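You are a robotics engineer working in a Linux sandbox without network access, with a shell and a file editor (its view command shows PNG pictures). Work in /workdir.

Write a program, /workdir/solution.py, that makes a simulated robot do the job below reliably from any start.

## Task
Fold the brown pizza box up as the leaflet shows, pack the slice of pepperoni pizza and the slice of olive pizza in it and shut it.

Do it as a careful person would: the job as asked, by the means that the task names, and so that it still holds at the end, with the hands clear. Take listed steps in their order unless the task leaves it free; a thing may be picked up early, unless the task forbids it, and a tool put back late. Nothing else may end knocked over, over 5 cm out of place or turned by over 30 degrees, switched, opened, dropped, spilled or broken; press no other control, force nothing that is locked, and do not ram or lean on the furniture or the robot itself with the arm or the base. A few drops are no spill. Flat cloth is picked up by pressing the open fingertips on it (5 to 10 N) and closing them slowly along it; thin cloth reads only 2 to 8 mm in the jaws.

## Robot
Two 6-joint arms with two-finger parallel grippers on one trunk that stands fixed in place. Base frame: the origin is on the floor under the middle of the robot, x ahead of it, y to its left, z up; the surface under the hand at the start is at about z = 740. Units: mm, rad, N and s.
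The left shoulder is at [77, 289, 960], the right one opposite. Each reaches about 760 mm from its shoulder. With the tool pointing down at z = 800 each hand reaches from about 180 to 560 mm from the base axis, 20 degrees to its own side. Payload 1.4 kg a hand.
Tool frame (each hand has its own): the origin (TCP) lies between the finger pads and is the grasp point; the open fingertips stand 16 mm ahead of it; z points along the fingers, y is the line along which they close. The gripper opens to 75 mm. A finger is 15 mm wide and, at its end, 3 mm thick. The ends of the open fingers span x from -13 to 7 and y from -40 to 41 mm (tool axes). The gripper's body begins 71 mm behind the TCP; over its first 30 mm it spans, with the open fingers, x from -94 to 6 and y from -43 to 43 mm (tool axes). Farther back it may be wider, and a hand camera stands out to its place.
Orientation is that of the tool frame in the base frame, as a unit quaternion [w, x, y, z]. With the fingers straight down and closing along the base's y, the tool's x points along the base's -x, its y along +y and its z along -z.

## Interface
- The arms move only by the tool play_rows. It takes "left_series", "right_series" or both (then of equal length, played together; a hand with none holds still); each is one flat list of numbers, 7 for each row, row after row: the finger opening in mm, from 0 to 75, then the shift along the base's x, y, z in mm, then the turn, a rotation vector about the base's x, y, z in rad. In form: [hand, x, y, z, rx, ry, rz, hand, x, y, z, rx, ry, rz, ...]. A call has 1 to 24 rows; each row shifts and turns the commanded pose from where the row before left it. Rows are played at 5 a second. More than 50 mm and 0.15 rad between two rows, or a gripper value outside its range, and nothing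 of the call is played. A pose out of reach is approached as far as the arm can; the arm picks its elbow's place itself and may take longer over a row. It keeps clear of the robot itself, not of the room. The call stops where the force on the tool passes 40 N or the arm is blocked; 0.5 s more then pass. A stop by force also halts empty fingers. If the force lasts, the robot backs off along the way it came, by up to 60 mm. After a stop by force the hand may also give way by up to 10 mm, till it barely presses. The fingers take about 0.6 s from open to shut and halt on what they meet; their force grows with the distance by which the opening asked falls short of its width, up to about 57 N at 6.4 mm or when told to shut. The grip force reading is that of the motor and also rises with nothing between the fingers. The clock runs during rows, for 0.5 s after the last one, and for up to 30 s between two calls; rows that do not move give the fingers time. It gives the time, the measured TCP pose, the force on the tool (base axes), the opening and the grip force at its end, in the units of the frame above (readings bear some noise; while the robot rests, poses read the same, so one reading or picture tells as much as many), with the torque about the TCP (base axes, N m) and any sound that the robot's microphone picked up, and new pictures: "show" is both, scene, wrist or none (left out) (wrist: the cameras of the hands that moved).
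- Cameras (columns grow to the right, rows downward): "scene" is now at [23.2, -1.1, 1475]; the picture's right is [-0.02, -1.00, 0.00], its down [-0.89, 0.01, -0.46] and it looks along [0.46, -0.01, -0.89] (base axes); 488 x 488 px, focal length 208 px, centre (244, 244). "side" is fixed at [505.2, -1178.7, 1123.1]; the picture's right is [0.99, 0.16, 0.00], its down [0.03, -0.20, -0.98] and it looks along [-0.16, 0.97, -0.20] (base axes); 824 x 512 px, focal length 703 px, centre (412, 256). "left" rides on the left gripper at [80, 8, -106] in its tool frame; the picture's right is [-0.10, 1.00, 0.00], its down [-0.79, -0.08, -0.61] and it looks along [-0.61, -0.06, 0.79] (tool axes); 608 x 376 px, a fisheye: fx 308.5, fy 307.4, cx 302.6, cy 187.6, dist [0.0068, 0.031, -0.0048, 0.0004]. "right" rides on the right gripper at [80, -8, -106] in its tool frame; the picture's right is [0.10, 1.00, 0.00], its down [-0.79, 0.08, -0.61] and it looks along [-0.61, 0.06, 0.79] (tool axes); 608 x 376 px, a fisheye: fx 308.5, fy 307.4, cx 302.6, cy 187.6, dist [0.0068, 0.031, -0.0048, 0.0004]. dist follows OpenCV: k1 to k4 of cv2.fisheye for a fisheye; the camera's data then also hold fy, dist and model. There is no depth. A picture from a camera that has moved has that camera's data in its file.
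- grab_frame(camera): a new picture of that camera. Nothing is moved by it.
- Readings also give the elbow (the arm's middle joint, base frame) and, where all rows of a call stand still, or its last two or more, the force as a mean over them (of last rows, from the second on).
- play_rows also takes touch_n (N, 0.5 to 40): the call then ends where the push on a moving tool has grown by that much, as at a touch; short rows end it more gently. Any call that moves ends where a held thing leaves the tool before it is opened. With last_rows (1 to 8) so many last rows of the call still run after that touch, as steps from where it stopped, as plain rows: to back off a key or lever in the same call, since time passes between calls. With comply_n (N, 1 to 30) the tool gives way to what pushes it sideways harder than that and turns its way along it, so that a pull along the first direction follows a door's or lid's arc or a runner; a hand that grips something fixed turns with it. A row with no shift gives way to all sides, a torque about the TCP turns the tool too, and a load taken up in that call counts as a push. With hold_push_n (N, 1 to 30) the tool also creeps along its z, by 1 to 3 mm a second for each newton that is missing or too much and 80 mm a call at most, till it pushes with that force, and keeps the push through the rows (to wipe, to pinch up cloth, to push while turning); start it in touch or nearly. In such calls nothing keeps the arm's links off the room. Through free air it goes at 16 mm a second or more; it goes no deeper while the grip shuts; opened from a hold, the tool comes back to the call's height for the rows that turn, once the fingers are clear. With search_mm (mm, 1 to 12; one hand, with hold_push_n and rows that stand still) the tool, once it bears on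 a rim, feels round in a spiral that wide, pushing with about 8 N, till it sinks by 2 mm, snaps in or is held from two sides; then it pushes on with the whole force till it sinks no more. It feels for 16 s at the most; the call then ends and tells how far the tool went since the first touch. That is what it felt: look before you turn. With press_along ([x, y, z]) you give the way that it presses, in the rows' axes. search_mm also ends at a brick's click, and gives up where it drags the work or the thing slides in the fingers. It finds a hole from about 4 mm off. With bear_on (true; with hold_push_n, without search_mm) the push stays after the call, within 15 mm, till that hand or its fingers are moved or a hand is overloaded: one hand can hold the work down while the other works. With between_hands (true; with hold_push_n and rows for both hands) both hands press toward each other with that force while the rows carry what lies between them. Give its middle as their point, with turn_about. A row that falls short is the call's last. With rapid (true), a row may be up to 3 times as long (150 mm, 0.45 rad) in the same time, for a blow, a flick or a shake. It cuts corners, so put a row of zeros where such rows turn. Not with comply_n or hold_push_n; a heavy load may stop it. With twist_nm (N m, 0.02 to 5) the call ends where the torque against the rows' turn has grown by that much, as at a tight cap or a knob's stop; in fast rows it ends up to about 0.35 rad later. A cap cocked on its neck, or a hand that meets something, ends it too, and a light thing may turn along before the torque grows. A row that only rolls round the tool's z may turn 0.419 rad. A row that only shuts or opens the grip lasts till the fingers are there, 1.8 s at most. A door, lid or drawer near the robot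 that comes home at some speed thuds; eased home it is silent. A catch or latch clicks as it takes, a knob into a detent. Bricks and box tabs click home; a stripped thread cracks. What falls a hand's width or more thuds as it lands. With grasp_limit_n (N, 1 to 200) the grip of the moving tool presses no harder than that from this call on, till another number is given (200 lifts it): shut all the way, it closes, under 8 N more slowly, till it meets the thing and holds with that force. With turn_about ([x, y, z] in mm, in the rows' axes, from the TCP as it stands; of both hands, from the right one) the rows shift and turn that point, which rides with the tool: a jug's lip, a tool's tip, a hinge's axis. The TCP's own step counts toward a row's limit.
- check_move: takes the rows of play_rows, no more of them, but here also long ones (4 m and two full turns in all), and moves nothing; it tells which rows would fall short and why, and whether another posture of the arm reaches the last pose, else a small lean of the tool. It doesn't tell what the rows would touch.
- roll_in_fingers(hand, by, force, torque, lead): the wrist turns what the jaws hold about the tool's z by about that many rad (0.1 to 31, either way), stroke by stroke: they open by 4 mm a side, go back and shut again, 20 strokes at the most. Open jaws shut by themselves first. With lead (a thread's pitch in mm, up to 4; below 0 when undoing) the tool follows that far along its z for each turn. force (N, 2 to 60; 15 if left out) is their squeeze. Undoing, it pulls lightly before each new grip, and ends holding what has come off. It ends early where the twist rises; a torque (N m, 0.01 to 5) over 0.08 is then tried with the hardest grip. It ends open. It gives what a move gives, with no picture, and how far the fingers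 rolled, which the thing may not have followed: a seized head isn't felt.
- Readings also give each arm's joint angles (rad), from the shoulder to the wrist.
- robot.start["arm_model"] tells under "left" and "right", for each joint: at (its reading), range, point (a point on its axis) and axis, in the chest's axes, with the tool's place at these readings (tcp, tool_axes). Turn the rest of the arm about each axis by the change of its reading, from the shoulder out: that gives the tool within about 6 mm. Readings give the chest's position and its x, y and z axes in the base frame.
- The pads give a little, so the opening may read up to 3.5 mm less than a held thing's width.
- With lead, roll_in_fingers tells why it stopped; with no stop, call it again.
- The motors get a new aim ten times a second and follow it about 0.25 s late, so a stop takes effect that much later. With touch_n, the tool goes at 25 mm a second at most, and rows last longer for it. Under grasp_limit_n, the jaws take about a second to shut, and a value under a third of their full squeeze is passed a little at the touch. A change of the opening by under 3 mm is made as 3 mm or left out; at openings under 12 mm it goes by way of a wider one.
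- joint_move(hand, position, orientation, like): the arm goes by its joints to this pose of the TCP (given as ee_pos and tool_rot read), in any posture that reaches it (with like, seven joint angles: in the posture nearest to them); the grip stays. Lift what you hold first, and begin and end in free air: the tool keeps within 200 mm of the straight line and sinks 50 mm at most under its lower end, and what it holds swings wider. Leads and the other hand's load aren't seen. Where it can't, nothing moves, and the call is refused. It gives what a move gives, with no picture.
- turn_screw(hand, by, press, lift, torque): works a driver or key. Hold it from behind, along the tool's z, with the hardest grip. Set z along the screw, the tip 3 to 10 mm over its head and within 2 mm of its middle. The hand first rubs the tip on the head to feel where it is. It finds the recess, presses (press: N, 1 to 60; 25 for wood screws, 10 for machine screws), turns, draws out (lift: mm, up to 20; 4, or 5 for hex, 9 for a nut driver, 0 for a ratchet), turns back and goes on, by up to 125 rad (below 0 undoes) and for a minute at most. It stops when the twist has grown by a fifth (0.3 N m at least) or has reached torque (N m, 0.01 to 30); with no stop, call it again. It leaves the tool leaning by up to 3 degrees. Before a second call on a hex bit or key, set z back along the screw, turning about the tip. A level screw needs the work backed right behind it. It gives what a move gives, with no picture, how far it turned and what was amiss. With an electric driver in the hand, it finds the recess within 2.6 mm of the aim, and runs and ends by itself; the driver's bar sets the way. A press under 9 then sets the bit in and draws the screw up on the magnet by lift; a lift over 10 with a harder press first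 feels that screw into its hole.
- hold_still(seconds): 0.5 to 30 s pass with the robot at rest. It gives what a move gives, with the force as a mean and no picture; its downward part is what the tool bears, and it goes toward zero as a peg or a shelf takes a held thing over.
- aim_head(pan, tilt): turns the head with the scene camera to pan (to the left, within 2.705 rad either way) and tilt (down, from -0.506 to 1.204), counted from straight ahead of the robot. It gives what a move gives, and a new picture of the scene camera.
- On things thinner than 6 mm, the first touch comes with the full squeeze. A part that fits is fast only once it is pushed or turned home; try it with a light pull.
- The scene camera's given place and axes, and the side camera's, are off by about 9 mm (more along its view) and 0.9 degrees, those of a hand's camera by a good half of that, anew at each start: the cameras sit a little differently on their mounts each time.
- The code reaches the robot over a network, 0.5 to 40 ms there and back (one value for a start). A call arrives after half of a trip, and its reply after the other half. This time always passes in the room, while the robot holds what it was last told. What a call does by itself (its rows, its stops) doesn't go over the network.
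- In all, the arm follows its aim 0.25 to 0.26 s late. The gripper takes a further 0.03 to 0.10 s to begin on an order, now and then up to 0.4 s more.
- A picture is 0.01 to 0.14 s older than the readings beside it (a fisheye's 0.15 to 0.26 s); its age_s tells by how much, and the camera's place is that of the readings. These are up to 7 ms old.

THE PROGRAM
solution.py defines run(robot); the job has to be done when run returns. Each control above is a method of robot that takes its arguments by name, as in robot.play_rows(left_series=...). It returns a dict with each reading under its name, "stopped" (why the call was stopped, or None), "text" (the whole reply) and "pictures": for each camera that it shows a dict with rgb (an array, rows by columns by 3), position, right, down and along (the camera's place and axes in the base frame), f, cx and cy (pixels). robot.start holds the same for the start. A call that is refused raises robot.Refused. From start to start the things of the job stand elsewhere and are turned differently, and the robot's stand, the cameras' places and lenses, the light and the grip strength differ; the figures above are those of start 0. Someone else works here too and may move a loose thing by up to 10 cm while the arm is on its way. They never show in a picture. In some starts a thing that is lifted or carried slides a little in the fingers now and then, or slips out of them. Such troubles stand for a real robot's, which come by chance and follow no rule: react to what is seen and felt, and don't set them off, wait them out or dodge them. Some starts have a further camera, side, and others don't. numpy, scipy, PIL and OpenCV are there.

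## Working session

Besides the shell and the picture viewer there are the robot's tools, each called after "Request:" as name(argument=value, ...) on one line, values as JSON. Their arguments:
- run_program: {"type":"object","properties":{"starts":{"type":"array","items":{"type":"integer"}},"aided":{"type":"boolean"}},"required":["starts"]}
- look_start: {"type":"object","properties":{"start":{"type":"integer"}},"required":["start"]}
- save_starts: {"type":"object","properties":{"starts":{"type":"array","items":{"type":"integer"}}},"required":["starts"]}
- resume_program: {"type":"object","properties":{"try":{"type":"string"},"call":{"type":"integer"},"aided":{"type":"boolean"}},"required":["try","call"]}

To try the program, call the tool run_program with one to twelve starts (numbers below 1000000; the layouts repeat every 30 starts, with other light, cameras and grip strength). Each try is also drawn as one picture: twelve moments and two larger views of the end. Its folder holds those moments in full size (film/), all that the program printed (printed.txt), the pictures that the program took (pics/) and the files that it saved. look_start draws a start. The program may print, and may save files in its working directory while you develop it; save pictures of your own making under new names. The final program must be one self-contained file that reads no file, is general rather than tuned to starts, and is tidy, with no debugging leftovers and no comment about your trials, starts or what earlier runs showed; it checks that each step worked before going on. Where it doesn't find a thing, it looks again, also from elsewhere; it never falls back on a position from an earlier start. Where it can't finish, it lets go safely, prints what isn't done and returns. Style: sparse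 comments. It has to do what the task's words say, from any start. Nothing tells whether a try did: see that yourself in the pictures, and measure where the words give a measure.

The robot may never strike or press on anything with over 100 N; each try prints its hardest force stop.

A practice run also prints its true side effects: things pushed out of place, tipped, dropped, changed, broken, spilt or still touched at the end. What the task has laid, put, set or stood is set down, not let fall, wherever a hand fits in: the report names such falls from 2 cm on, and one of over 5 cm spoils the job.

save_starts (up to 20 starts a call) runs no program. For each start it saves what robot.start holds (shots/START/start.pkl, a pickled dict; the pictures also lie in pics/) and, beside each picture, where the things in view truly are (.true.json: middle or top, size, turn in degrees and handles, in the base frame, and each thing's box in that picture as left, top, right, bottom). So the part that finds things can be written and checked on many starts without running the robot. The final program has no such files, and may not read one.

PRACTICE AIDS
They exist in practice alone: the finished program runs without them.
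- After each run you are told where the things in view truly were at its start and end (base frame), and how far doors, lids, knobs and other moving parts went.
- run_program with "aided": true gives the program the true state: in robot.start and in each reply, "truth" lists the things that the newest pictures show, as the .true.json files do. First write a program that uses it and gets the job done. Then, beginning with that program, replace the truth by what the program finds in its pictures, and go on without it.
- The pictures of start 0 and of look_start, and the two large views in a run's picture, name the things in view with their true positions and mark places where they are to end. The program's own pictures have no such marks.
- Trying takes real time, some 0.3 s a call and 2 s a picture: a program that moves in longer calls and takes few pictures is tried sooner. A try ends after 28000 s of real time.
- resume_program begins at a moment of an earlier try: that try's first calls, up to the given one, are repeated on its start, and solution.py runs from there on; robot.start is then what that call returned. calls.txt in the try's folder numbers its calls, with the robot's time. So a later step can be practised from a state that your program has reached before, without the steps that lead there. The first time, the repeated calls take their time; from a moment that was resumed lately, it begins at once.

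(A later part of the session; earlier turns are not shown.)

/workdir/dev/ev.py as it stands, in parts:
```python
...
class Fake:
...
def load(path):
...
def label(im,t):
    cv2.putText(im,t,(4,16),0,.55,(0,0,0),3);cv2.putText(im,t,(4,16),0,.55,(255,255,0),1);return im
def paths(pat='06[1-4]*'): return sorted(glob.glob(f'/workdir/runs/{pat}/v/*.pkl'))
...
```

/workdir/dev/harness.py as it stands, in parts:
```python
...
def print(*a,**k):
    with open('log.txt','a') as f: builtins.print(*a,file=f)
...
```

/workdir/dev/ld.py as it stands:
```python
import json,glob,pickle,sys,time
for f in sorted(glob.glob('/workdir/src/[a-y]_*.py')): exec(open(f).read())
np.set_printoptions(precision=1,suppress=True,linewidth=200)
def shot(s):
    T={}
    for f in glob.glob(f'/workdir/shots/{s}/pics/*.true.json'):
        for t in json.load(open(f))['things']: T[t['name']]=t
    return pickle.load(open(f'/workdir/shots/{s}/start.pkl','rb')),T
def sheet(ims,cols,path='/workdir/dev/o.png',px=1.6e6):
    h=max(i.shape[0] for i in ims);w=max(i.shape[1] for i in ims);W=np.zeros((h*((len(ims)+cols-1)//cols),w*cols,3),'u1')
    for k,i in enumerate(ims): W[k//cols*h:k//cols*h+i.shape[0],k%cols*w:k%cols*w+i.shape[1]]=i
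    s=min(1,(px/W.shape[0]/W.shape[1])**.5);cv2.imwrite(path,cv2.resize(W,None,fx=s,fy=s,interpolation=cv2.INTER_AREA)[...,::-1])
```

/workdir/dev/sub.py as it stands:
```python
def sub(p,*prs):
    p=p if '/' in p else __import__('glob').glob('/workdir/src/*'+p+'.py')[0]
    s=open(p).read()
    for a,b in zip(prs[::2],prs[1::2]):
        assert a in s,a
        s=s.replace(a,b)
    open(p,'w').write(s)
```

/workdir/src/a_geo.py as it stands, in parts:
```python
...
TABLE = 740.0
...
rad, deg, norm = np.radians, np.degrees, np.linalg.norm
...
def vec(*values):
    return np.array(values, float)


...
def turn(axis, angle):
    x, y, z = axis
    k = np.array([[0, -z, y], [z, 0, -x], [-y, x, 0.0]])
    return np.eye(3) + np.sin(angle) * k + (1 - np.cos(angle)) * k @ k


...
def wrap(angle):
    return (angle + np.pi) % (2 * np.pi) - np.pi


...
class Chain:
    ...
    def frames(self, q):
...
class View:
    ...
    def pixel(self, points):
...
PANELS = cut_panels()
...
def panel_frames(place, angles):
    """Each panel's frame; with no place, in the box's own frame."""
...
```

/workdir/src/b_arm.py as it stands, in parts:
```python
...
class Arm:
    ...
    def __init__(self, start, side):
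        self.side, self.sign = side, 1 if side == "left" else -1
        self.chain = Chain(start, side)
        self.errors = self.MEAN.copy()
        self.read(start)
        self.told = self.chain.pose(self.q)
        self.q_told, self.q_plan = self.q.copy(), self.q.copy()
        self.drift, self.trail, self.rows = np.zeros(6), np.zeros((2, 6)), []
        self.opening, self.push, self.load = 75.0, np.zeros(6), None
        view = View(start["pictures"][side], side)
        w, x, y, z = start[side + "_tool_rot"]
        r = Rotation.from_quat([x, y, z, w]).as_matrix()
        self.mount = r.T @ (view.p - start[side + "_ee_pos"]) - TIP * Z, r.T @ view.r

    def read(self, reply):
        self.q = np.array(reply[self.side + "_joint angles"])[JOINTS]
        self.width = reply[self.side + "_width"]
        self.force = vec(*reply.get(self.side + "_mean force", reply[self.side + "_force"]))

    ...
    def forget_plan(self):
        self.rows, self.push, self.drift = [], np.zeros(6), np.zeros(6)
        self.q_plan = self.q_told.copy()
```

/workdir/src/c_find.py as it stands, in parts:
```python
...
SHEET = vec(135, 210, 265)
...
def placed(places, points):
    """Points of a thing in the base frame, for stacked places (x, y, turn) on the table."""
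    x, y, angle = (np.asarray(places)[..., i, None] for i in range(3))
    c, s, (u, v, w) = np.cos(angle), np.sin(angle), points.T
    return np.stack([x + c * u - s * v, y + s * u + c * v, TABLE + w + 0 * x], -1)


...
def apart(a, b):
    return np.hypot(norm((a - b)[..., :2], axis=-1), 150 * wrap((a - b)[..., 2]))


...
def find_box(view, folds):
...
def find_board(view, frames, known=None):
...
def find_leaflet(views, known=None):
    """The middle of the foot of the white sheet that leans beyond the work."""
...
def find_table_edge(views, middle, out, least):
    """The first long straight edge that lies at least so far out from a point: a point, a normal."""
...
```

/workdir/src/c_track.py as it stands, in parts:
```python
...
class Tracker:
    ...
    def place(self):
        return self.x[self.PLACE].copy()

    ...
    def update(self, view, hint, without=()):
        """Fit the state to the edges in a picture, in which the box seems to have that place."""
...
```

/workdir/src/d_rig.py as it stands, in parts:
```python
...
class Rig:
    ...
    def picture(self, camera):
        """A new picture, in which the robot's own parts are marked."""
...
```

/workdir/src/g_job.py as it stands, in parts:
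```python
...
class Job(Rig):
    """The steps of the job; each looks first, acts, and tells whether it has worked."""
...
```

```bash
cd /workdir; cat /tmp/d1.txt /tmp/d2.txt | cut -c1-150; python3 - <<'EOF'
exec(open('/workdir/dev/sub.py').read())
sub('arm','''        self.q_plan = self.q_told.copy()
''','''        self.q_plan = self.q.copy()
''')
EOF
cat > dev/sv.py <<'EOF'
"""Check the scene finders on saved starts."""
exec(open('/workdir/dev/ev.py').read())
from multiprocessing import Pool
def one(n):
    s,T=shot(n);f=Fake();f.start=s;j=Job(f);f.pic=s['pictures']['scene'];v=j.picture('scene');t0=time.time()
    p,m=find_box(v,j.box.folds);b=T['brown pizza box'];k=vec(1,1,57.3);j.box.x[:3]=p;j.box.update(v,p)
    o=f"{n} box{m:.2f} {norm(p[:2]-b['centre'][:2]):.0f} {deg(wrap(p[2]-rad(b['yaw']))):.0f} d{apart(find_box(v,j.box.folds)[0],j.box.place):.0f}"
    p,m=find_board(v,j.box.frames());b=T.get('wooden serving board');o+=f" | board{m:.2f}"+(f" {norm(p[:2]-b['centre'][:2]):.0f}" if b else '')
    p,m=find_leaflet([v]);w=W[n%30]['leaflet'];o+=f" | leaf{m:.2f} {apart(p,w):.0f} known{find_leaflet([v],w)[1]:.2f}"
    e=find_table_edge([v],vec(*j.box.place[:2],TABLE),-X,j.box.place[0]-min((p + PANELS[name][3] @ r.T)[:, 0].min() for name, (p, r) in j.box.frames().items())-10)
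    return o+f" | edge {e[0][0]:.0f} {W[n%30]['edges'][0][0][0]:.0f}"
W=pickle.load(open('/workdir/dev/worlds2.pkl','rb'))
with Pool(2) as pool: print(*pool.map(one,map(int,sys.argv[1:])),sep='\n')
EOF
time python3 dev/sv.py 0 3 9 12 17 $(seq 30 49)
```

```text
0 ok 475 3935 [1, 2, 3, 6, 13] 47
1 ok 489 4065 [2, 3, 6, 7, 11, 13] 44
2 ok 487 4040 [1, 3, 4, 5, 11, 'rake'] 50
3 ok 544 4423 [1, 2, 3, 6, 7, 10, 11, 13, 14] 53
4 ok 501 4227 [2, 3, 5, 6, 7, 14] 58
5 ok 473 3912 [1, 2, 3, 4, 7] 55
6 ok 521 4209 [2, 3, 4, 6, 7, 10, 11, 13, 14] 58
7 ok 480 4021 [1, 2, 4, 5, 6] 52
8 ok 506 4172 [1, 1, 2, 3, 4, 5, 6, 7] 57
9 ok 513 4207 [1, 2, 3, 4, 5, 6, 7, 14] 61
10 ok 467 3896 [2, 3, 4, 6] 69
11 ok 509 4135 [2, 3, 4, 6, 7, 10, 11, 13] 76
12 ok 528 4285 [1, 1, 2, 3, 4, 6, 7, 11, 14, 14] 60
13 ok 518 4232 [3, 4, 5, 6, 7, 11, 13, 14] 61
14 ok 536 4293 [1, 2, 3, 4, 6, 7, 13, 14] 54
15 ok 487 4078 [1, 2, 4, 6, 7, 13] 69
16 ok 486 3912 [2, 3, 4, 6, 7, 'rake'] 52
17 ok 557 4483 [1, 2, 3, 4, 6, 7, 10, 11, 13, 14] 64
18 ok 477 3929 [1, 1, 3, 4, 6, 11, 'norake'] 64
19 ok 490 4037 [1, 2, 3, 4, 6, 7, 11] 61
20 ok 487 3963 [2, 3, 6, 7, 11, 13] 45
21 ok 507 4204 [1, 2, 4, 5, 7, 10, 11, 13] 48
22 ok 465 3906 [1, 3, 4, 6] 47
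23 ok 490 4079 [1, 2, 3, 4, 6, 7] 46
24 ok 514 4183 [1, 2, 3, 4, 6, 7, 12, 13] 52
25 ok 498 4090 [2, 3, 4, 6, 7, 11, 14] 73
26 ok 479 4025 [1, 5, 6, 7, 13] 44
27 ok 463 3871 [3, 4, 6, 'rake'] 48
28 ok 490 4077 [2, 3, 4, 6, 13, 14] 49
29 ok 467 3889 [3, 6, 7, 11] 44
0 box0.41 17 -1 d3 | board0.97 21 | leaf0.29 652 known-0.01 | edge -112 -101
3 box0.62 13 -1 d4 | board0.50 23 | leaf0.32 345 known0.11 | edge 189 190
9 box0.53 12 -1 d6 | board0.93 8 | leaf0.34 512 known-0.01 | edge -88 -102
12 box0.55 11 1 d3 | board0.73 9 | leaf0.31 134 known0.00 | edge -89 -101
17 box0.55 9 1 d3 | board1.00 | leaf0.46 587 known0.30 | edge 178 177
30 box0.41 45 -1 d4 | board1.00 | leaf0.61 435 known0.61 | edge -95 -101
31 box0.66 8 -1 d5 | board1.00 | leaf0.81 14 known0.55 | edge 133 -38
32 box0.90 22 0 d2 | board1.00 | leaf0.81 9 known0.81 | edge 310 290
33 box0.74 24 -1 d5 | board1.00 | leaf0.68 26 known0.68 | edge 198 190
34 box0.91 4 -1 d3 | board0.42 11 | leaf0.87 8 known0.87 | edge 196 193
35 box0.90 33 1 d3 | board0.89 29 | leaf0.77 24 known0.77 | edge 248 243
36 box0.54 13 -0 d4 | board1.00 | leaf0.79 14 known0.79 | edge 165 161
37 box0.55 5 1 d6 | board0.78 11 | leaf0.44 12 known0.36 | edge 175 182
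38 box0.59 28 2 d3 | board0.78 | leaf0.70 23 known0.70 | edge 84 -106
39 box0.49 17 1 d2 | board0.91 16 | leaf0.39 455 known0.12 | edge -97 -102
40 box0.56 20 -0 d3 | board1.00 | leaf0.90 14 known0.90 | edge 238 222
41 box0.51 13 1 d3 | board1.00 | leaf0.69 9 known0.69 | edge 171 185
42 box0.42 13 -2 d6 | board0.54 20 | leaf0.45 145 known0.03 | edge -117 -101
43 box0.57 7 0 d4 | board0.28 71 | leaf0.64 11 known0.64 | edge 177 194
44 box0.42 12 -0 d4 | board0.33 584 | leaf0.59 7 known0.32 | edge 214 211
45 box0.57 14 0 d5 | board1.00 | leaf0.85 16 known0.85 | edge 238 190
46 box0.68 32 -1 d6 | board1.00 | leaf0.91 32 known0.91 | edge 144 176
47 box0.51 49 -1 d6 | board1.00 | leaf0.70 33 known0.70 | edge 208 177
48 box0.86 8 0 d3 | board1.00 | leaf0.86 5 known0.67 | edge 342 289
49 box0.82 12 -0 d4 | board1.00 | leaf0.93 11 known0.93 | edge 295 288
real	0m34.667s
user	0m55.809s
sys	0m10.604s
```

```bash
cd /workdir; cat > /tmp/a.py <<'EOF'
exec(open('/workdir/dev/ev.py').read())
W=pickle.load(open('/workdir/dev/worlds2.pkl','rb'));ims=[]
def ov(v,n):
    im=v.rgb.copy();im[v.free==0]//=2;p,m=find_leaflet([v])
    for q,c in ((p,(255,0,0)),(W[n%30]['leaflet'],(0,255,0))):
        cv2.polylines(im,[np.int32(v.pixel(placed(q,np.array([[0,-1,0],[0,1,0],[1,1,1],[1,-1,1]])*SHEET)))],True,c)
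    ims.append(label(im,f'{n} {m:.2f}'))
job,v,rec=load(paths('064_start0')[0]);ov(v,0)
for n in (30,39,42):
    s,T=shot(n);f=Fake();f.start=s;j=Job(f);f.pic=s['pictures']['scene'];ov(j.picture('scene'),n);print(T['pizza box leaflet'],W[n%30]['leaflet'])
sheet(ims,4,px=1e6)
for n in range(30):
    w=W[n];P=np.vstack([p+PANELS[k][3]@r.T for k,(p,r) in panel_frames(w['box'],np.zeros(14)).items()]);l=w['leaflet'];Q=(P-vec(*l[:2],0))@turn(Z,l[2])
    print(n,int(l[0]-P[:,0].max()),int(l[1]-w['box'][1]),int(deg(l[2])),int(-Q[:,0].max()),end=' | ')
EOF
python3 /tmp/a.py
```

```text
Traceback (most recent call last):
  File "/tmp/a.py", line 10, in <module>
    s,T=shot(n);f=Fake();f.start=s;j=Job(f);f.pic=s['pictures']['scene'];ov(j.picture('scene'),n);print(T['pizza box leaflet'],W[n%30]['leaflet'])
                                                                                                        ~^^^^^^^^^^^^^^^^^^^^^
KeyError: 'pizza box leaflet'
```

View /workdir/dev/o.png

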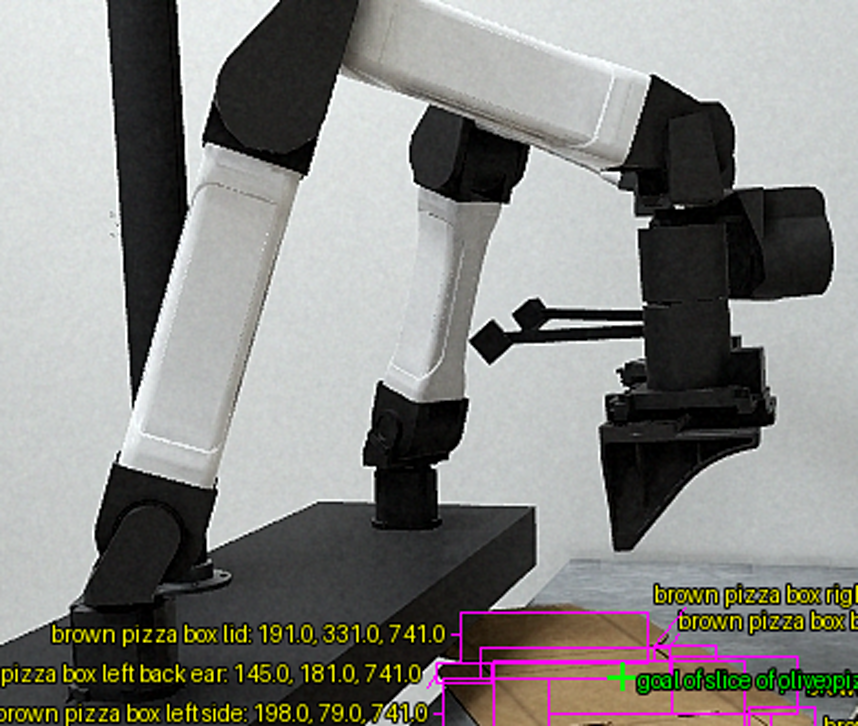

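```bash
cd /workdir; rm dev/o.png; sed -i "s/T\['pizza box leaflet'\]/T.get('pizza box leaflet')/" /tmp/a.py; python3 /tmp/a.py
```

```text
None [826.6 590.2  -0.1]
None [549.7 218.7  -0.1]
None [654.6 279.3  -0.1]
0 352 460 -6 289 | 1 91 82 6 106 | 2 89 111 6 89 | 3 3 -15 -1 11 | 4 17 -110 15 -67 | 5 7 -32 -21 63 | 6 117 14 0 116 | 7 9 -36 -5 29 | 8 124 11 -5 114 | 9 80 139 -5 57 | 10 137 69 2 130 | 11 -13 31 -10 16 | 12 91 113 -6 97 | 13 4 -5 0 4 | 14 163 37 5 141 | 15 30 150 10 62 | 16 67 11 6 70 | 17 96 88 6 75 | 18 27 -5 -1 24 | 19 -5 -27 -2 5 | 20 9 50 -1 7 | 21 -1 39 -4 13 | 22 148 43 17 97 | 23 157 180 -13 106 | 24 90 76 10 108 | 25 74 92 -7 89 | 26 80 38 -1 81 | 27 118 61 13 149 | 28 107 -18 4 109 | 29 24 79 -8 5 | 
```

View /workdir/dev/o.png

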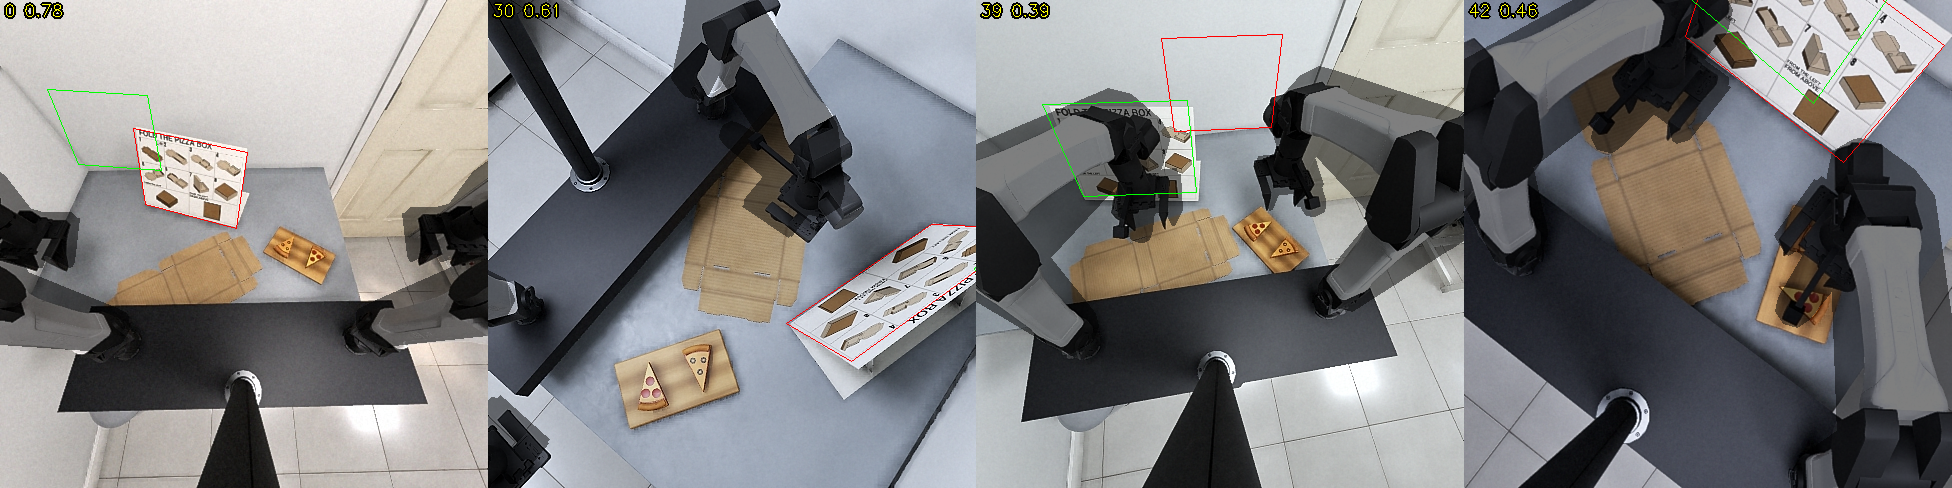

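```bash
cd /workdir && wc -l src/*.py && cat src/g_job.py src/z_run.py
```

```text
   257 src/a_geo.py
   155 src/b_arm.py
   160 src/c_find.py
   375 src/c_track.py
   187 src/d_rig.py
   386 src/e_moves.py
   139 src/f_plan.py
   679 src/g_job.py
    12 src/z_run.py
  2350 total
KINDS = "pepperoni", "olive"
SLICE_RIM = np.vstack([np.linspace((0, -49.5, 0), (side * 31.4, 44.4, 0), 12) for side in (1, -1)]
                      + [grid(range(-20, 21, 10), [49], [0])])
SIDES, FRONT_EARS, BACK_EARS, WINGS = (
    [(name, 1), (name, -1)] for name in ("side", "front ear", "back ear", "wing"))


def room_in_box(places):
    """How far slices at these places in the box keep from where the wings and the flap go."""
    return (vec(79, 80) - np.abs(placed(places, SLICE_RIM)[..., :2] - vec(0, 2))).min((-1, -2))


def free_berths(taken):
    """The best place in the box for each turn of a slice, beside one that is or will be there."""
    berths = []
    for angle in rad(np.arange(0, 360, 30)):
        places = grid(*[np.arange(-48, 49, 6)] * 2, [angle])
        others = placed(places * vec(-1, -1, 1) + np.pi * Z if taken is None else taken[None], SLICE_RIM)
        between = norm(placed(places, SLICE_RIM)[:, :, None] - others[:, None], axis=-1).min((1, 2))
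        room = np.minimum(room_in_box(places), between - 7)
        berths.append((places[room.argmax()], room.max()))
    return [(place, room) for place, room in berths if room > 1]


class Job(Rig):
    """The steps of the job; each looks first, acts, and tells whether it has worked."""

    def __init__(self, robot):
        super().__init__(robot)
        self.planner = Planner(self)
        self.walls, self.slices, self.board, self.leaflet = [], {}, None, None

    def track(self, view, hinges=(), held=False):
        return self.box.locate(view, hinges, held) > 0.3

    def glance(self, arm, *hinges, held=False):
        arm.wait(2)
        self.play()
        return self.track(self.picture(arm.side), hinges, held)

    def look(self, arm, *hinges):
        before = self.box.place
        if not self.glance(arm, *hinges):
            raise Failed("the box can't be made out")
        if apart(before, self.box.place) > 40:
            raise Failed("the box has moved")

    def viewpoint(self, arm, spot, place=None, unlike=(), distances=(110, 160)):
        """Bring a hand's camera over a spot, in a posture near the present one or unlike some."""
        ways = Viewer.ways(spot, distances)
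        marks, q = self.planner.rate(arm, ways, self.box.place if place is None else place)
        marks += np.minimum(self.room(arm, q[:, 0]), 0) * 3
        if len(unlike):
            marks += 12 * np.min([norm((q[:, 0] - old) * vec(1, 1, 1, 1, 2, 0.6), axis=1)
                                  for old in unlike], 0)
        else:
            marks -= 3 * norm(q[:, 0] - arm.q, axis=1)
        if marks.max() < -60:
            raise OutOfReach(f"the {arm.side} camera can't get near")
        self.visit(arm, ways[marks.argmax()].pose, place)
        arm.wait(2)
        self.play()

    def inspect(self, arm, spot, *hinges):
        tried = []
        for _ in range(3):
            self.viewpoint(arm, spot, unlike=tried)
            if self.track(self.picture(arm.side), hinges):
                return
            tried.append(arm.q)
        raise Failed("the box can't be made out")

    def hand_for(self, place):
        return min(self.arms.values(), key=lambda arm: norm(arm.chain.foot[:2] - place[:2]))

    def overview(self):
        """A scene picture with the arms out of the way, and the box's place in it."""
        for arm in self.arms.values():
            self.park(arm)
        for pan, tilt in ((0.4, 1.1), (-0.4, 1.1), (0, 0.9), (0, 1.1)):
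            scene = self.picture("scene")
            place, mark = find_box(scene, self.box.folds)
            if mark > 0.5:
                return scene, vec(*place[:2], wrap(place[2]))
            with suppress(self.robot.Refused, AttributeError):
                self.robot.aim_head(pan=pan, tilt=tilt)
        raise Failed("the box isn't in sight")

    def find_again(self):
        self.box.loosen(8)
        arm = self.hand_for(self.box.place)
        try:
            self.park(self.other(arm))
            self.inspect(arm, 20 * Z)
        except Failed:
            self.box.x[:3] = self.overview()[1]
            self.box.loosen(15)
            self.inspect(self.hand_for(self.box.place), 20 * Z)

    def survey(self):
        """Find the things, and learn each arm's errors from how its camera sees the flat blank."""
        self.box = Tracker(self.arms)
        scene, first = self.overview()
        self.box.x[:3] = first
        self.box.update(scene, first)
        self.note_surroundings([scene])
        views = []
        for arm in sorted(self.arms.values(), key=lambda arm: -arm.sign * first[1]):
            tried = []
            spots = sorted(grid([0], (-110, -30, 50, 130, 210), [0]),
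                           key=lambda spot: norm(placed(first, spot[None]) - arm.chain.foot))
            for spot in (spots[0], spots[3], spots[1], spots[2], spots[0], spots[1]):
                with suppress(OutOfReach):
                    self.viewpoint(arm, spot, unlike=tried, distances=(90, 140) if tried else (190,))
                    view = self.picture(arm.side)
                    self.box.see_fingertips(view)
                    views += [view] * self.box.calibrate(view, 48 if tried else 98)
                    tried.append(arm.q)
            self.park(arm)
        scene, last = self.overview()
        self.note_surroundings([scene, *views])
        return len(views) > 6 and apart(last, self.box.place) < 12

    def note_surroundings(self, views):
        frames, middle = self.box.frames(), vec(*self.box.place[:2], TABLE)
        self.board, self.leaflet = None, None
        self.check_surroundings(views)
        nearest = min((p + PANELS[name][3] @ r.T)[:, 0].min() for name, (p, r) in frames.items())
        self.edge = find_table_edge(views, middle, -X, middle[0] - nearest - 10)

    def check_surroundings(self, views):
        self.board = find_board(views[0], self.box.frames(), self.board)[0]
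        self.leaflet = find_leaflet(views, self.leaflet)[0]
        self.things = {"board": board_block(self.board), "leaflet": leaflet_block(self.leaflet)}

    def prepare(self, *roles, enough=-7, **options):
        """Choose the hands and ways for a step, and first slide the box to where they reach."""
        self.check_surroundings([self.picture("scene")])
        for _ in range(4):
            _, arms, ways, carry = self.planner.choose(roles, self.walls, enough, **options)
            if not arms:
                break
            if not carry:
                self.park(self.other(arms[-1]))
                return *arms, *ways
            self.carry(*carry)
            enough -= 8
        raise Failed("the hands find no room")

    def carry(self, arm, way, path):
        self.park(self.other(arm))
        if self.walls:
            rest = self.pinch(arm, way, way.wall, 14)
            hold = way.pose(16)
        else:
            self.visit(arm, way.pose(72))
            self.look(arm)
            self.move(arm, way.pose(12), step=12)
            self.move(arm, way.pose(2, -8 * Z), rows=4)
            ahead = unit(vec(*(path[-1] - path[0])[:2], 0)) @ turn(Z, path[0, 2])
            hold = way.pose(2, 2.5 * ahead - 8 * Z)
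        for place in path[1:]:
            self.move(arm, hold, place, step=10)
        self.settle(arm, 3)
        self.box.x[:3] = path[-1]
        self.box.loosen(5 if self.walls else 20)
        arm.withdraw(62, max(arm.opening, 45))
        if self.walls:
            self.box.expect(way.wall, rest, 5)
        if not self.glance(arm):
            self.find_again()

    def pinch(self, arm, way, wall, height, held=False):
        self.visit(arm, way.pose(72, 45, wall=wall, aside=6))
        if held:
            self.glance(arm, held=True)
        else:
            self.look(arm)
        aside = 0 if wall == "front" else 24 * np.cos(rad(self.box.angle(wall)))
        self.move(arm, way.pose(66, 45, wall=wall, aside=aside))
        self.settle(arm, 2.5)
        self.move(arm, way.pose(height, 45, wall=wall, aside=aside / 2), step=10)
        self.settle(arm)
        self.move(arm, way.pose(height, wall=wall), rows=5)
        self.clench(arm, 8)
        arm.wait(2)
        self.play(grasp_limit_n=30)
        rest = self.box.angle(wall)
        self.box.loosen(4)
        self.box.expect(wall, 88, 3)
        return rest

    def crease(self, hinge, length, top, enough):
        arm, way = self.prepare(Creaser.ways(hinge))
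        self.visit(arm, way.pose(0, 75, 22, 75))
        for _ in range(9):
            views = way.views()
            self.move(arm, views[self.planner.rate(arm, views, self.box.place)[0].argmax()].pose, step=15)
            self.look(arm, hinge)
            if self.box.angle(hinge) > enough:
                return True
            if self.planner.rate(arm, [way], self.box.place)[0][0] < -30 - way.cost:
                break
            reached = self.stroke(arm, way, length, self.box.angle(hinge), top)
            self.box.expect(hinge, 0.58 * (reached - 16), 12)
            self.box.loosen(4)
        return False

    def stroke(self, arm, way, length, angle, top):
        """Roll the panel up by its gripped edge or, once it is steep, sweep it over."""
        def put(*where, rows=1, step=30, **forces):
            self.move(arm, way.pose(*where, **forces), rows=rows, step=step)

        out, up = length * upward(angle)[1:]
        back, start, lean = min(70 - out, 44 if top < 160 else 48), 5.5 if angle < 4 else 1, 0
        put(start, 75, back, 62)
        put(start, 75, back, 16, step=10)
        self.settle(arm)
        put(start, 75, back, 7, step=6)
        put(start, 75, back, 5 if angle < 4 else 3, press=18, share=0, rows=3)
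        width, reached = back + out, angle
        if angle < 30:
            for i, opening in enumerate(np.arange(72, width - 17, -3)):
                put(start * max(0.4, 1 - i / 11), max(opening, width - 2), back - min(i + 1, 2),
                    opening=opening, press=18, share=0, rows=1 + (opening < width + 4))
            self.play(grasp_limit_n=9)
            width, back = arm.width, np.clip(arm.width + 1 - out, back - 10, back + 5)
        elif angle < 45:
            put(0, width, back, press=23, rows=3)
            self.play(grasp_limit_n=9)
        if angle < 45:
            put(0, width, back, opening=width - 9, press=23, pull=2)
            arm.wait(3)
            while lean < 31 and reached < 100:
                reached += 3
                _, x, z = back * Y + length * upward(reached)
                width = np.sqrt(max(x * x + z * z - up * up, 100))
                lean = deg(np.arctan2(z, x) - np.arctan2(up, width))
                put(-lean, width - 1, back, opening=width - 8, press=23, roll=min(270, lean * 15), pull=3)
            self.play(grasp_limit_n=16 if angle < 20 else 11)
        if reached - lean > 36 and back > 33:
            top = top if back > 43 else min(top, 132)
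            for reached in (*np.arange(reached + 8, top, 8), top):
                reach = min(0.62 * length, 0.545 * back / np.sin(rad(max(reached, 92) - 33)))
                _, x, z = back * Y + reach * upward(reached) - 2 * upward(reached + 90) - CARD / 2 * Z
                over = reached > 115
                lean = min(33, lean + 8, deg(np.arctan2(z, x)) if over else 33)
                width = max((np.hypot(x, z) - 2) * over, (back * Y + length * upward(reached)) @ upward(lean))
                put(-lean, min(width, 75), back, press=np.interp(reached, [130, 170], [23, 18]),
                    roll=np.interp(reached, [100, 160], [250, -60]), pull=3)
            arm.wait(2)
            self.play(grasp_limit_n=14)
            put(-lean, arm.width, back, press=11, rows=2)
            put(-25, back + 5, back, press=13, roll=100, rows=6)
            put(-12, 72, back, press=12, rows=3)
        arm.line(opening=75, rows=3)
        arm.withdraw(22)
        put(0, 75, back, 66, step=15)
        return reached

    def fold_ear(self, hinge, enough):
        arm, holder, way, hold = self.prepare(
            Sweeper.ways(hinge, self.box.folds), Presser.ways(hinge, self.box.angle("front") < 10), enough=-16)
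        side, corner = PANELS[hinge][0], PANELS[hinge][1] * vec(0.6, 1, 0) + 20 * Z
        self.visit(holder, hold.pose.off(60 * Z))
        self.clench(holder)
        self.move(holder, hold.pose.off(16 * Z), step=15)
        self.move(holder, hold.pose.off(0), step=6)
        self.move(holder, hold.pose, rows=3)
        self.play()
        self.box.loosen(1.5)
        self.visit(arm, way.hover(-12).off(15 * Z, 75))
        self.look(arm, side, hinge)
        way.frame, start = panel_frames(None, self.box.folds)[side], self.box.angle(hinge) - 12
        self.move(arm, way.hover(start))
        self.clench(arm)
        self.move(arm, way.pose(start).off(6 * hinge[1] * X), step=10)
        self.settle(arm, 2.5)
        for angle in np.linspace(start, EAR_FOLD, 18):
            self.move(arm, way.pose(angle, np.interp(angle - start, [10, 26], [0, 1.4])))
        arm.wait(2)
        self.play()
        for angle in np.linspace(EAR_FOLD - 20, 80, 4):
            self.move(arm, way.pose(angle, 0))
        self.play()
        for hand in (arm, holder):
            hand.withdraw(0)
            hand.shift(72 * Z, step=20)
        self.box.expect(hinge, 84, 10)
        self.box.expect(side, self.box.angle(side) - 4, 5)
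        self.box.loosen(2)
        self.park(holder)
        self.inspect(arm, corner, side, hinge)
        return self.box.angle(hinge) > enough

    def roll_front(self):
        arm, holder, way, hold = self.prepare(Roller.ways(), SideHolder.ways(), enough=-14)
        self.pinch(holder, hold, SIDES[1], 8)
        spin = turn(Z, self.box.place[2])
        self.inspect(arm, vec(0, -120, 0))
        home = holder.pose()[0] - 1.5 * Z
        holder.shift(20 * Z, push=0.5 * Z, step=6)
        self.settle(holder)
        self.visit(arm, way.under(-212, 55))
        self.clench(arm)
        for y, z in ((-203, 7), (-199, 4)):
            self.move(arm, way.under(y, z), step=8)
            self.settle(arm, 1)
        self.move(arm, way.under(-187, 5, Y), step=4)
        self.play()
        holder.line(home, push=spin @ vec(0, -1, -20), rows=8)
        self.move(arm, way.under(-185, 13, (0, 2.5, 2)), rows=8)
        for angle in range(10, 91, 5):
            self.move(arm, way.raising(angle))
        self.play()
        for hinge, angle in zip(("front", "top", "inner", *FRONT_EARS), (89, 9, 6, 90, 90)):
            self.box.expect(hinge, angle, 3)
        self.box.x[:2] -= 0.6 * holder.lag()[:2]
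        self.box.loosen(4)
        if self.glance(arm, "front", held=True) and self.box.angle("front") < 70:
            raise Failed("the front wall stayed down")
        self.move(arm, way.rolling(10, 7, 33, -32, 3.5, 48), rows=8)
< truncated lines 334-348 >
...angle in zip(("top", SIDES[0], FRONT_EARS[0]), (73, 90, 90)):
            self.box.expect(hinge, angle, 3)
        self.glance(arm, held=True)
        for angle in range(70, 161, 10):
            self.move(arm, way.rolled(angle), rows=3)
            arm.wait(1)
        self.play(grasp_limit_n=25)
        for _ in range(4):
            self.move(arm, way.squeezing(3, arm.width + 3), rows=3)
            for share in np.linspace(0.2, 1, 5):
                self.move(arm, way.squeezing(3 - 7 * share, arm.width * (1 - share)), rows=2)
                arm.wait(2)
            self.play(grasp_limit_n=40)
            if arm.width < 10.5:
                break
        self.move(arm, way.squeezing(-1, 0), rows=2)
        for limit in (20, 8, 5, 3, 1):
            arm.line(opening=0, push=-5 * Z, rows=2)
            arm.wait(4)
            self.play(grasp_limit_n=limit)
        arm.withdraw(62, 35)
        self.play(grasp_limit_n=20)
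        self.park(arm)
        holder.withdraw(65, 35)
        self.play()
        for hinge in ("front", *SIDES, *FRONT_EARS):
            self.box.expect(hinge, 90, 1.5)
        for hinge in ("top", "inner"):
            self.box.expect(hinge, 90, 0.1)
        self.box.loosen(3)
        self.inspect(holder, vec(0, -40, 20), "front")
        return self.box.angle("front") > 82

    def latch(self):
        arm, way = self.prepare(Latcher.ways())
        self.visit(arm, way.ridge(35).off(0, 75))
        self.look(arm)
        self.clench(arm)
        self.move(arm, way.ridge(15))
        self.settle(arm, 1)
        self.move(arm, way.ridge(1), step=5)
        self.move(arm, way.ridge(0, 22), rows=12)
        arm.wait(2)
        self.play()
        arm.withdraw(40)
        self.play()
        self.box.loosen(2)
        if self.clicks < 2:
            return False
        self.box.fixed |= {"front", "top", "inner", *SIDES, *FRONT_EARS}
        return True

    def raise_back(self):
        arm, holder, way, hold = self.prepare(Lifter.ways(), Tilter.ways(), enough=-10)
        self.visit(holder, hold.grip().off(55 * Z, 45))
        self.look(holder)
        self.move(holder, hold.grip().off(0, 45), step=10)
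        self.settle(holder)
        self.move(holder, hold.grip(), rows=5)
        self.clench(holder, 8)
        holder.wait(2)
        self.move(holder, hold.grip(9, 5), rows=5)
        self.play(grasp_limit_n=40)
        self.visit(arm, way.under(365, 50))
        self.clench(arm)
        self.move(arm, way.under(335, 8), step=8)
        self.settle(arm)
        self.move(arm, way.under(306, 8), step=6)
        self.play()
        self.move(holder, hold.grip(0, 15), rows=5)
        self.move(arm, way.under(300, 35), rows=5)
        for angle in range(15, 91, 5):
            self.move(arm, way.raising(angle))
        arm.wait(3)
        for angle in range(85, 21, -5):
            self.move(arm, way.raising(angle).off(0))
        arm.withdraw(45)
        self.play()
        holder.withdraw(50, 40)
        self.box.expect("back", 29, 10)
        self.box.expect("lid", 0, 10)
        self.box.loosen(3)
        self.park(arm)
        self.inspect(holder, vec(0, 60, 40), "back")
        if self.box.angle("back") > 19 and self.box.angle("lid") < 12:
            return True
        self.check_ears()
        return False

    def floor_at(self, place):
        if (np.abs(within(self.box.place, place)[:2]) < 88).all():
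            return CARD
        return BOARD[2] * (np.abs(within(self.board, place)) < BOARD + 12)[:2].all()

    def spot_slices(self, arm, kinds, near, span):
        arm.wait(2)
        self.play()
        view = self.picture(arm.side)
        for kind in kinds:
            place, _ = find_slice(view, kind, self.floor_at(near), near, span)
            place, mark = find_slice(view, kind, self.floor_at(place), place, 50)
            if mark > 0.66:
                self.slices[kind] = place

    def find_slices(self):
        """Look for the missing slices on the board, in the box, and on the table round them."""
        ends = [self.board + turn(Z, self.board[2]) @ (far * Y) for far in (70, -70)]
        between = [self.board + (self.box.place - self.board) * share for share in (0.35, 0.65)]
        tried = []
        for again, spot in enumerate([self.board, self.box.place, *ends, *between] * 2):
            missing, arm = set(KINDS) - set(self.slices), self.hand_for(spot)
            if not missing:
                return
            self.park(self.other(arm))
            with suppress(OutOfReach):
                self.viewpoint(arm, 20 * Z, spot, tried * (again > 5), (140, 190))
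                self.spot_slices(arm, missing, spot, 200)
                tried.append(arm.q)
        raise Failed("a slice isn't in sight")

    def pack(self):
        self.find_slices()
        inside = {kind: within(self.box.place, place) for kind, place in self.slices.items()}
        packed = [kind for kind in KINDS if room_in_box(inside[kind]) > -1]
        if len(packed) == len(KINDS):
            return True
        berths, kinds = free_berths(inside[packed[0]] if packed else None), set(KINDS) - set(packed)
        if not berths:
            berths, kinds = free_berths(None), packed
        grips = Server.ways()
        marks = {(arm, kind): self.planner.rate(arm, grips, self.slices[kind])[0]
                 for arm in self.arms.values() for kind in sorted(kinds)}
        arm, kind = max(marks, key=lambda key: marks[key].max())
        best = marks[arm, kind].max()
        if best < -9 and self.rake(min(kinds, key=lambda kind: self.slices[kind][0])):
            return False
        ways = [Server(*grip.grip, berth, -mark - room / 2) for berth, room in berths
                for grip, mark in zip(grips, marks[arm, kind]) if mark > best - 7]
        if not ways:
            raise Failed("a slice is out of reach")
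        self.serve(*self.prepare(ways, enough=-10, teams=[(arm,)]), kind)
        return False

    def serve(self, arm, way, kind):
        seen = self.slices.pop(kind)
        self.visit(arm, way.hover(self.floor_at(seen)), seen)
        self.spot_slices(arm, [kind], seen, 130)
        if kind not in self.slices or apart(seen, self.slices[kind]) > 35:
            return
        place, middle = self.slices.pop(kind), np.zeros(3)
        floor = self.floor_at(place)
        self.move(arm, way.pose(middle, floor + 28, 70), place, step=12)
        self.settle(arm, 2)
        self.move(arm, way.pose(middle, floor, 64), place, step=6)
        self.settle(arm, 1)
        self.clench(arm, SOFT)
        if arm.width < 15:
            raise Failed("the fingers missed the slice")
        arm.load = way, place
        self.move(arm, way.pose(middle, 85, 0), place, step=12)
        self.play()
        self.visit(arm, way.pose(way.berth, 85, 0))
        self.look(arm)
        if arm.width < 15:
            raise Failed("the slice has slipped out")
        self.lay(arm, way, self.box.place + turn(Z, self.box.place[2]) @ way.berth)
        self.box.loosen(2)
        self.glance(arm)
        self.spot_slices(arm, KINDS, self.box.place, 110)

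    def lay(self, arm, way, place):
        floor, middle = self.floor_at(place), np.zeros(3)
        self.move(arm, way.pose(middle, 62, 0), place, step=12)
        self.settle(arm, 2)
        self.move(arm, way.pose(middle, floor + 9, 0), place, step=10)
        self.move(arm, way.pose(middle, floor, 0), place, step=4)
        self.settle(arm, 1)
        arm.load = None
        arm.grip(arm.width + 12)
        self.play()
        self.move(arm, way.pose(middle, 85, arm.opening), place, step=12)

    def rake(self, kind):
        place = self.slices[kind]
        arm = self.hand_for(place)
        middle = placed(place, vec(0, 12, 0)[None])[0]
        away = middle - arm.chain.foot
        frame = vec(*middle[:2], np.arctan2(away[1], away[0]))
        spin = turn(Z, frame[2])
        rim = (placed(place, slice_pattern(kind)[0]) - middle) @ spin
        beyond = rim[np.abs(rim[:, 1]) < 20, 0].max() + 28
        pull = (vec(*self.board[:2], TABLE) - middle) @ spin - 30 * X
        ways = [Raker(beyond, pull, pitch) for pitch in range(15, 56, 5)]
        marks = self.planner.rate(arm, ways, frame)[0]
        if pull[0] > -12 or marks.max() < -60:
            return False
        way = ways[marks.argmax()]
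        del self.slices[kind]
        self.park(self.other(arm))
        self.visit(arm, way.pose(0, 70), frame)
        self.spot_slices(arm, [kind], place, 130)
        frame[:2] += self.slices.pop(kind, place)[:2] - place[:2]
        self.move(arm, way.pose(0, 17), frame, step=8)
        self.settle(arm, 1)
        self.move(arm, way.pose(1, 17), frame, step=6)
        arm.shift(spin @ vec(8, 0, 8))
        arm.shift(50 * Z)
        self.play()
        return True

    def shut(self):
        arm, tucker, way, tuck = self.prepare(Lowerer.ways(), Tucker.ways(), enough=-10, moving="back")
        self.inspect(tucker, vec(0, 0, 40), "back")
        self.visit(tucker, tuck.holding().off(45 * upward(50, -1)))
        self.move(tucker, tuck.holding().off(10 * upward(50, -1)), step=10)
        self.settle(tucker, 1)
        self.move(tucker, tuck.holding().off(0), step=4)
        self.move(tucker, tuck.holding(), rows=4)
        self.play(grasp_limit_n=30)
        start = max(22, self.box.angle("back") - 20)
        self.visit(arm, way.raising(start).off(45 * upward(55)))
        for angle in np.linspace(start, 90, 15):
            self.move(arm, way.raising(angle), step=18)
        for angle in range(12, 61, 4):
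            self.move(arm, way.lowering(angle))
        self.play()
        tucker.withdraw(0)
        self.move(tucker, tuck.holding().off(vec(0, -60, 4)), step=15)
        self.play()
        self.box.expect("back", 90.5, 0.5)
        self.box.expect("lid", 57, 4)
        self.box.loosen(3)
        self.visit(tucker, tuck.tucking(57, 55, 0).off(vec(0, -15, 40), 75))
        self.glance(tucker, "lid", "flap", held=True)
        lid, flap = self.box.angle("lid"), self.box.angle("flap")
        self.move(tucker, tuck.tucking(lid, flap, 0).off(25 * Z), rows=3)
        self.move(tucker, tuck.tucking(lid, flap - 14, 0), step=8)
        self.settle(tucker)
        for step in ((lid, flap + 6, 0.5), (lid + 3, flap + 16, 1.3)):
            self.move(tucker, tuck.tucking(*step), rows=3)
        self.play(grasp_limit_n=20)
        self.move(arm, way.lowering(60).off(vec(0, 25, 30)))
        self.move(arm, way.backing().off(vec(0, 15, 50)))
        self.move(arm, way.backing().off(8 * Y), step=12)
        self.settle(arm)
        self.move(arm, way.backing(), step=4)
        self.play()
        for lid, flap, force in ((64, 80, 2.5), (68, 92, 3.6), (72, 104, 4.5), (76, 104, 4.5), (79, 101, 4)):
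            self.move(tucker, tuck.tucking(lid, flap, force), rows=3)
            self.move(arm, way.backing(force * np.sin(rad(lid + flap - 90))), rows=3)
            self.insist(arm, tucker)
        self.move(tucker, tuck.tucking(79, 101, 0).off(vec(0, -10, 3)), rows=3)
        self.move(arm, way.backing(), rows=3)
        self.move(tucker, tuck.pressing(55).off(-20 * Y, 34))
        self.move(tucker, tuck.pressing(50), rows=3)
        self.move(tucker, tuck.pressing(28), step=8)
        self.move(tucker, tuck.pressing(0, 3), step=5)
        self.insist(tucker)
        tucker.withdraw(50)
        self.move(arm, way.backing().off(20 * Y))
        arm.shift(50 * Z)
        self.play()
        for hinge in ("back", "lid", "flap"):
            self.box.expect(hinge, 90, 2)
        self.box.loosen(3)
        self.park(arm)
        self.inspect(tucker, vec(0, -40, 50), "lid")
        return self.box.angle("back") + self.box.angle("lid") > 176

    def let_go(self):
        """Put back what is held, and lift the fingers off the work."""
        for arm in self.arms.values():
            if arm.rows:
                arm.forget_plan()
        for arm in self.arms.values():
            if arm.load and arm.width > 15:
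                way, place = arm.load
                self.visit(arm, way.pose(np.zeros(3), 85, 0), place)
                self.lay(arm, way, place)
            arm.load = None
            if self.room(arm, arm.q_plan) < -5:
                arm.retreat()
            self.play(grasp_limit_n=20)

    def achieve(self, what, tries, step, *details):
        self.planner.caution, lost = 0, False
        for _ in range(tries):
            try:
                if lost:
                    self.let_go()
                    if step != self.survey:
                        self.find_again()
                lost = False
                if step(*details):
                    return
            except Failed as trouble:
                self.report(what, trouble)
                self.planner.caution, lost = min(self.planner.caution + 5, 12), True
        raise Failed(what)

    def report(self, what, trouble):
        print(f"Trouble with '{what}': {trouble}")

    def finish(self):
        for _ in range(3):
            with suppress(Failed):
                self.let_go()
                for arm in self.arms.values():
                    self.park(arm)
                return

    def make_room(self):
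        self.prepare(Roller.ways(), SideHolder.ways(), enough=-11)
        return True

    def raise_side(self):
        sides = [hinge for hinge in SIDES if hinge not in self.walls]
        hinge = max(sides, key=lambda side: self.planner.choose([Creaser.ways(side)])[0])
        if self.crease(hinge, 48.2, 142, 72):
            self.walls.append(hinge)
        return len(self.walls) == 2

    def check_ears(self):
        arm = self.hand_for(placed(self.box.place, 80 * Y[None])[0])
        self.park(self.other(arm))
        self.inspect(arm, vec(0, 80, 25), *BACK_EARS)
        return all(self.box.angle(ear) > 80 or self.fold_ear(ear, 80) for ear in BACK_EARS)

    def steps(self):
        yield "find the things", 4, self.survey
        yield "raise the side walls", 10, self.raise_side
        yield "make room for the front wall", 4, self.make_room
        for ear in FRONT_EARS + BACK_EARS:
            yield f"fold the {ear[0]}s in", 6, self.fold_ear, ear, 76
        yield "roll the front wall over", 5, self.roll_front
        yield "press its tabs home", 4, self.latch
        yield "keep the back ears in", 5, self.check_ears
        for wing in WINGS:
            yield "raise the lid's wings", 6, self.crease, wing, 38, 180, 84
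        yield "raise the lid's flap", 5, self.crease, "flap", 39, 115, 48
        yield "raise the back wall", 5, self.raise_back
        yield "pack the slices", 14, self.pack
        yield "shut the lid", 6, self.shut
def run(robot):
    job = Job(robot)
    steps = list(job.steps())
    with suppress(Failed):
        while steps:
            job.achieve(*steps[0])
            del steps[0]
    job.finish()
    if steps:
        print("Not done:", "; ".join(dict.fromkeys(step[0] for step in steps)))
    else:
        print("The box is folded, packed and shut.")
```

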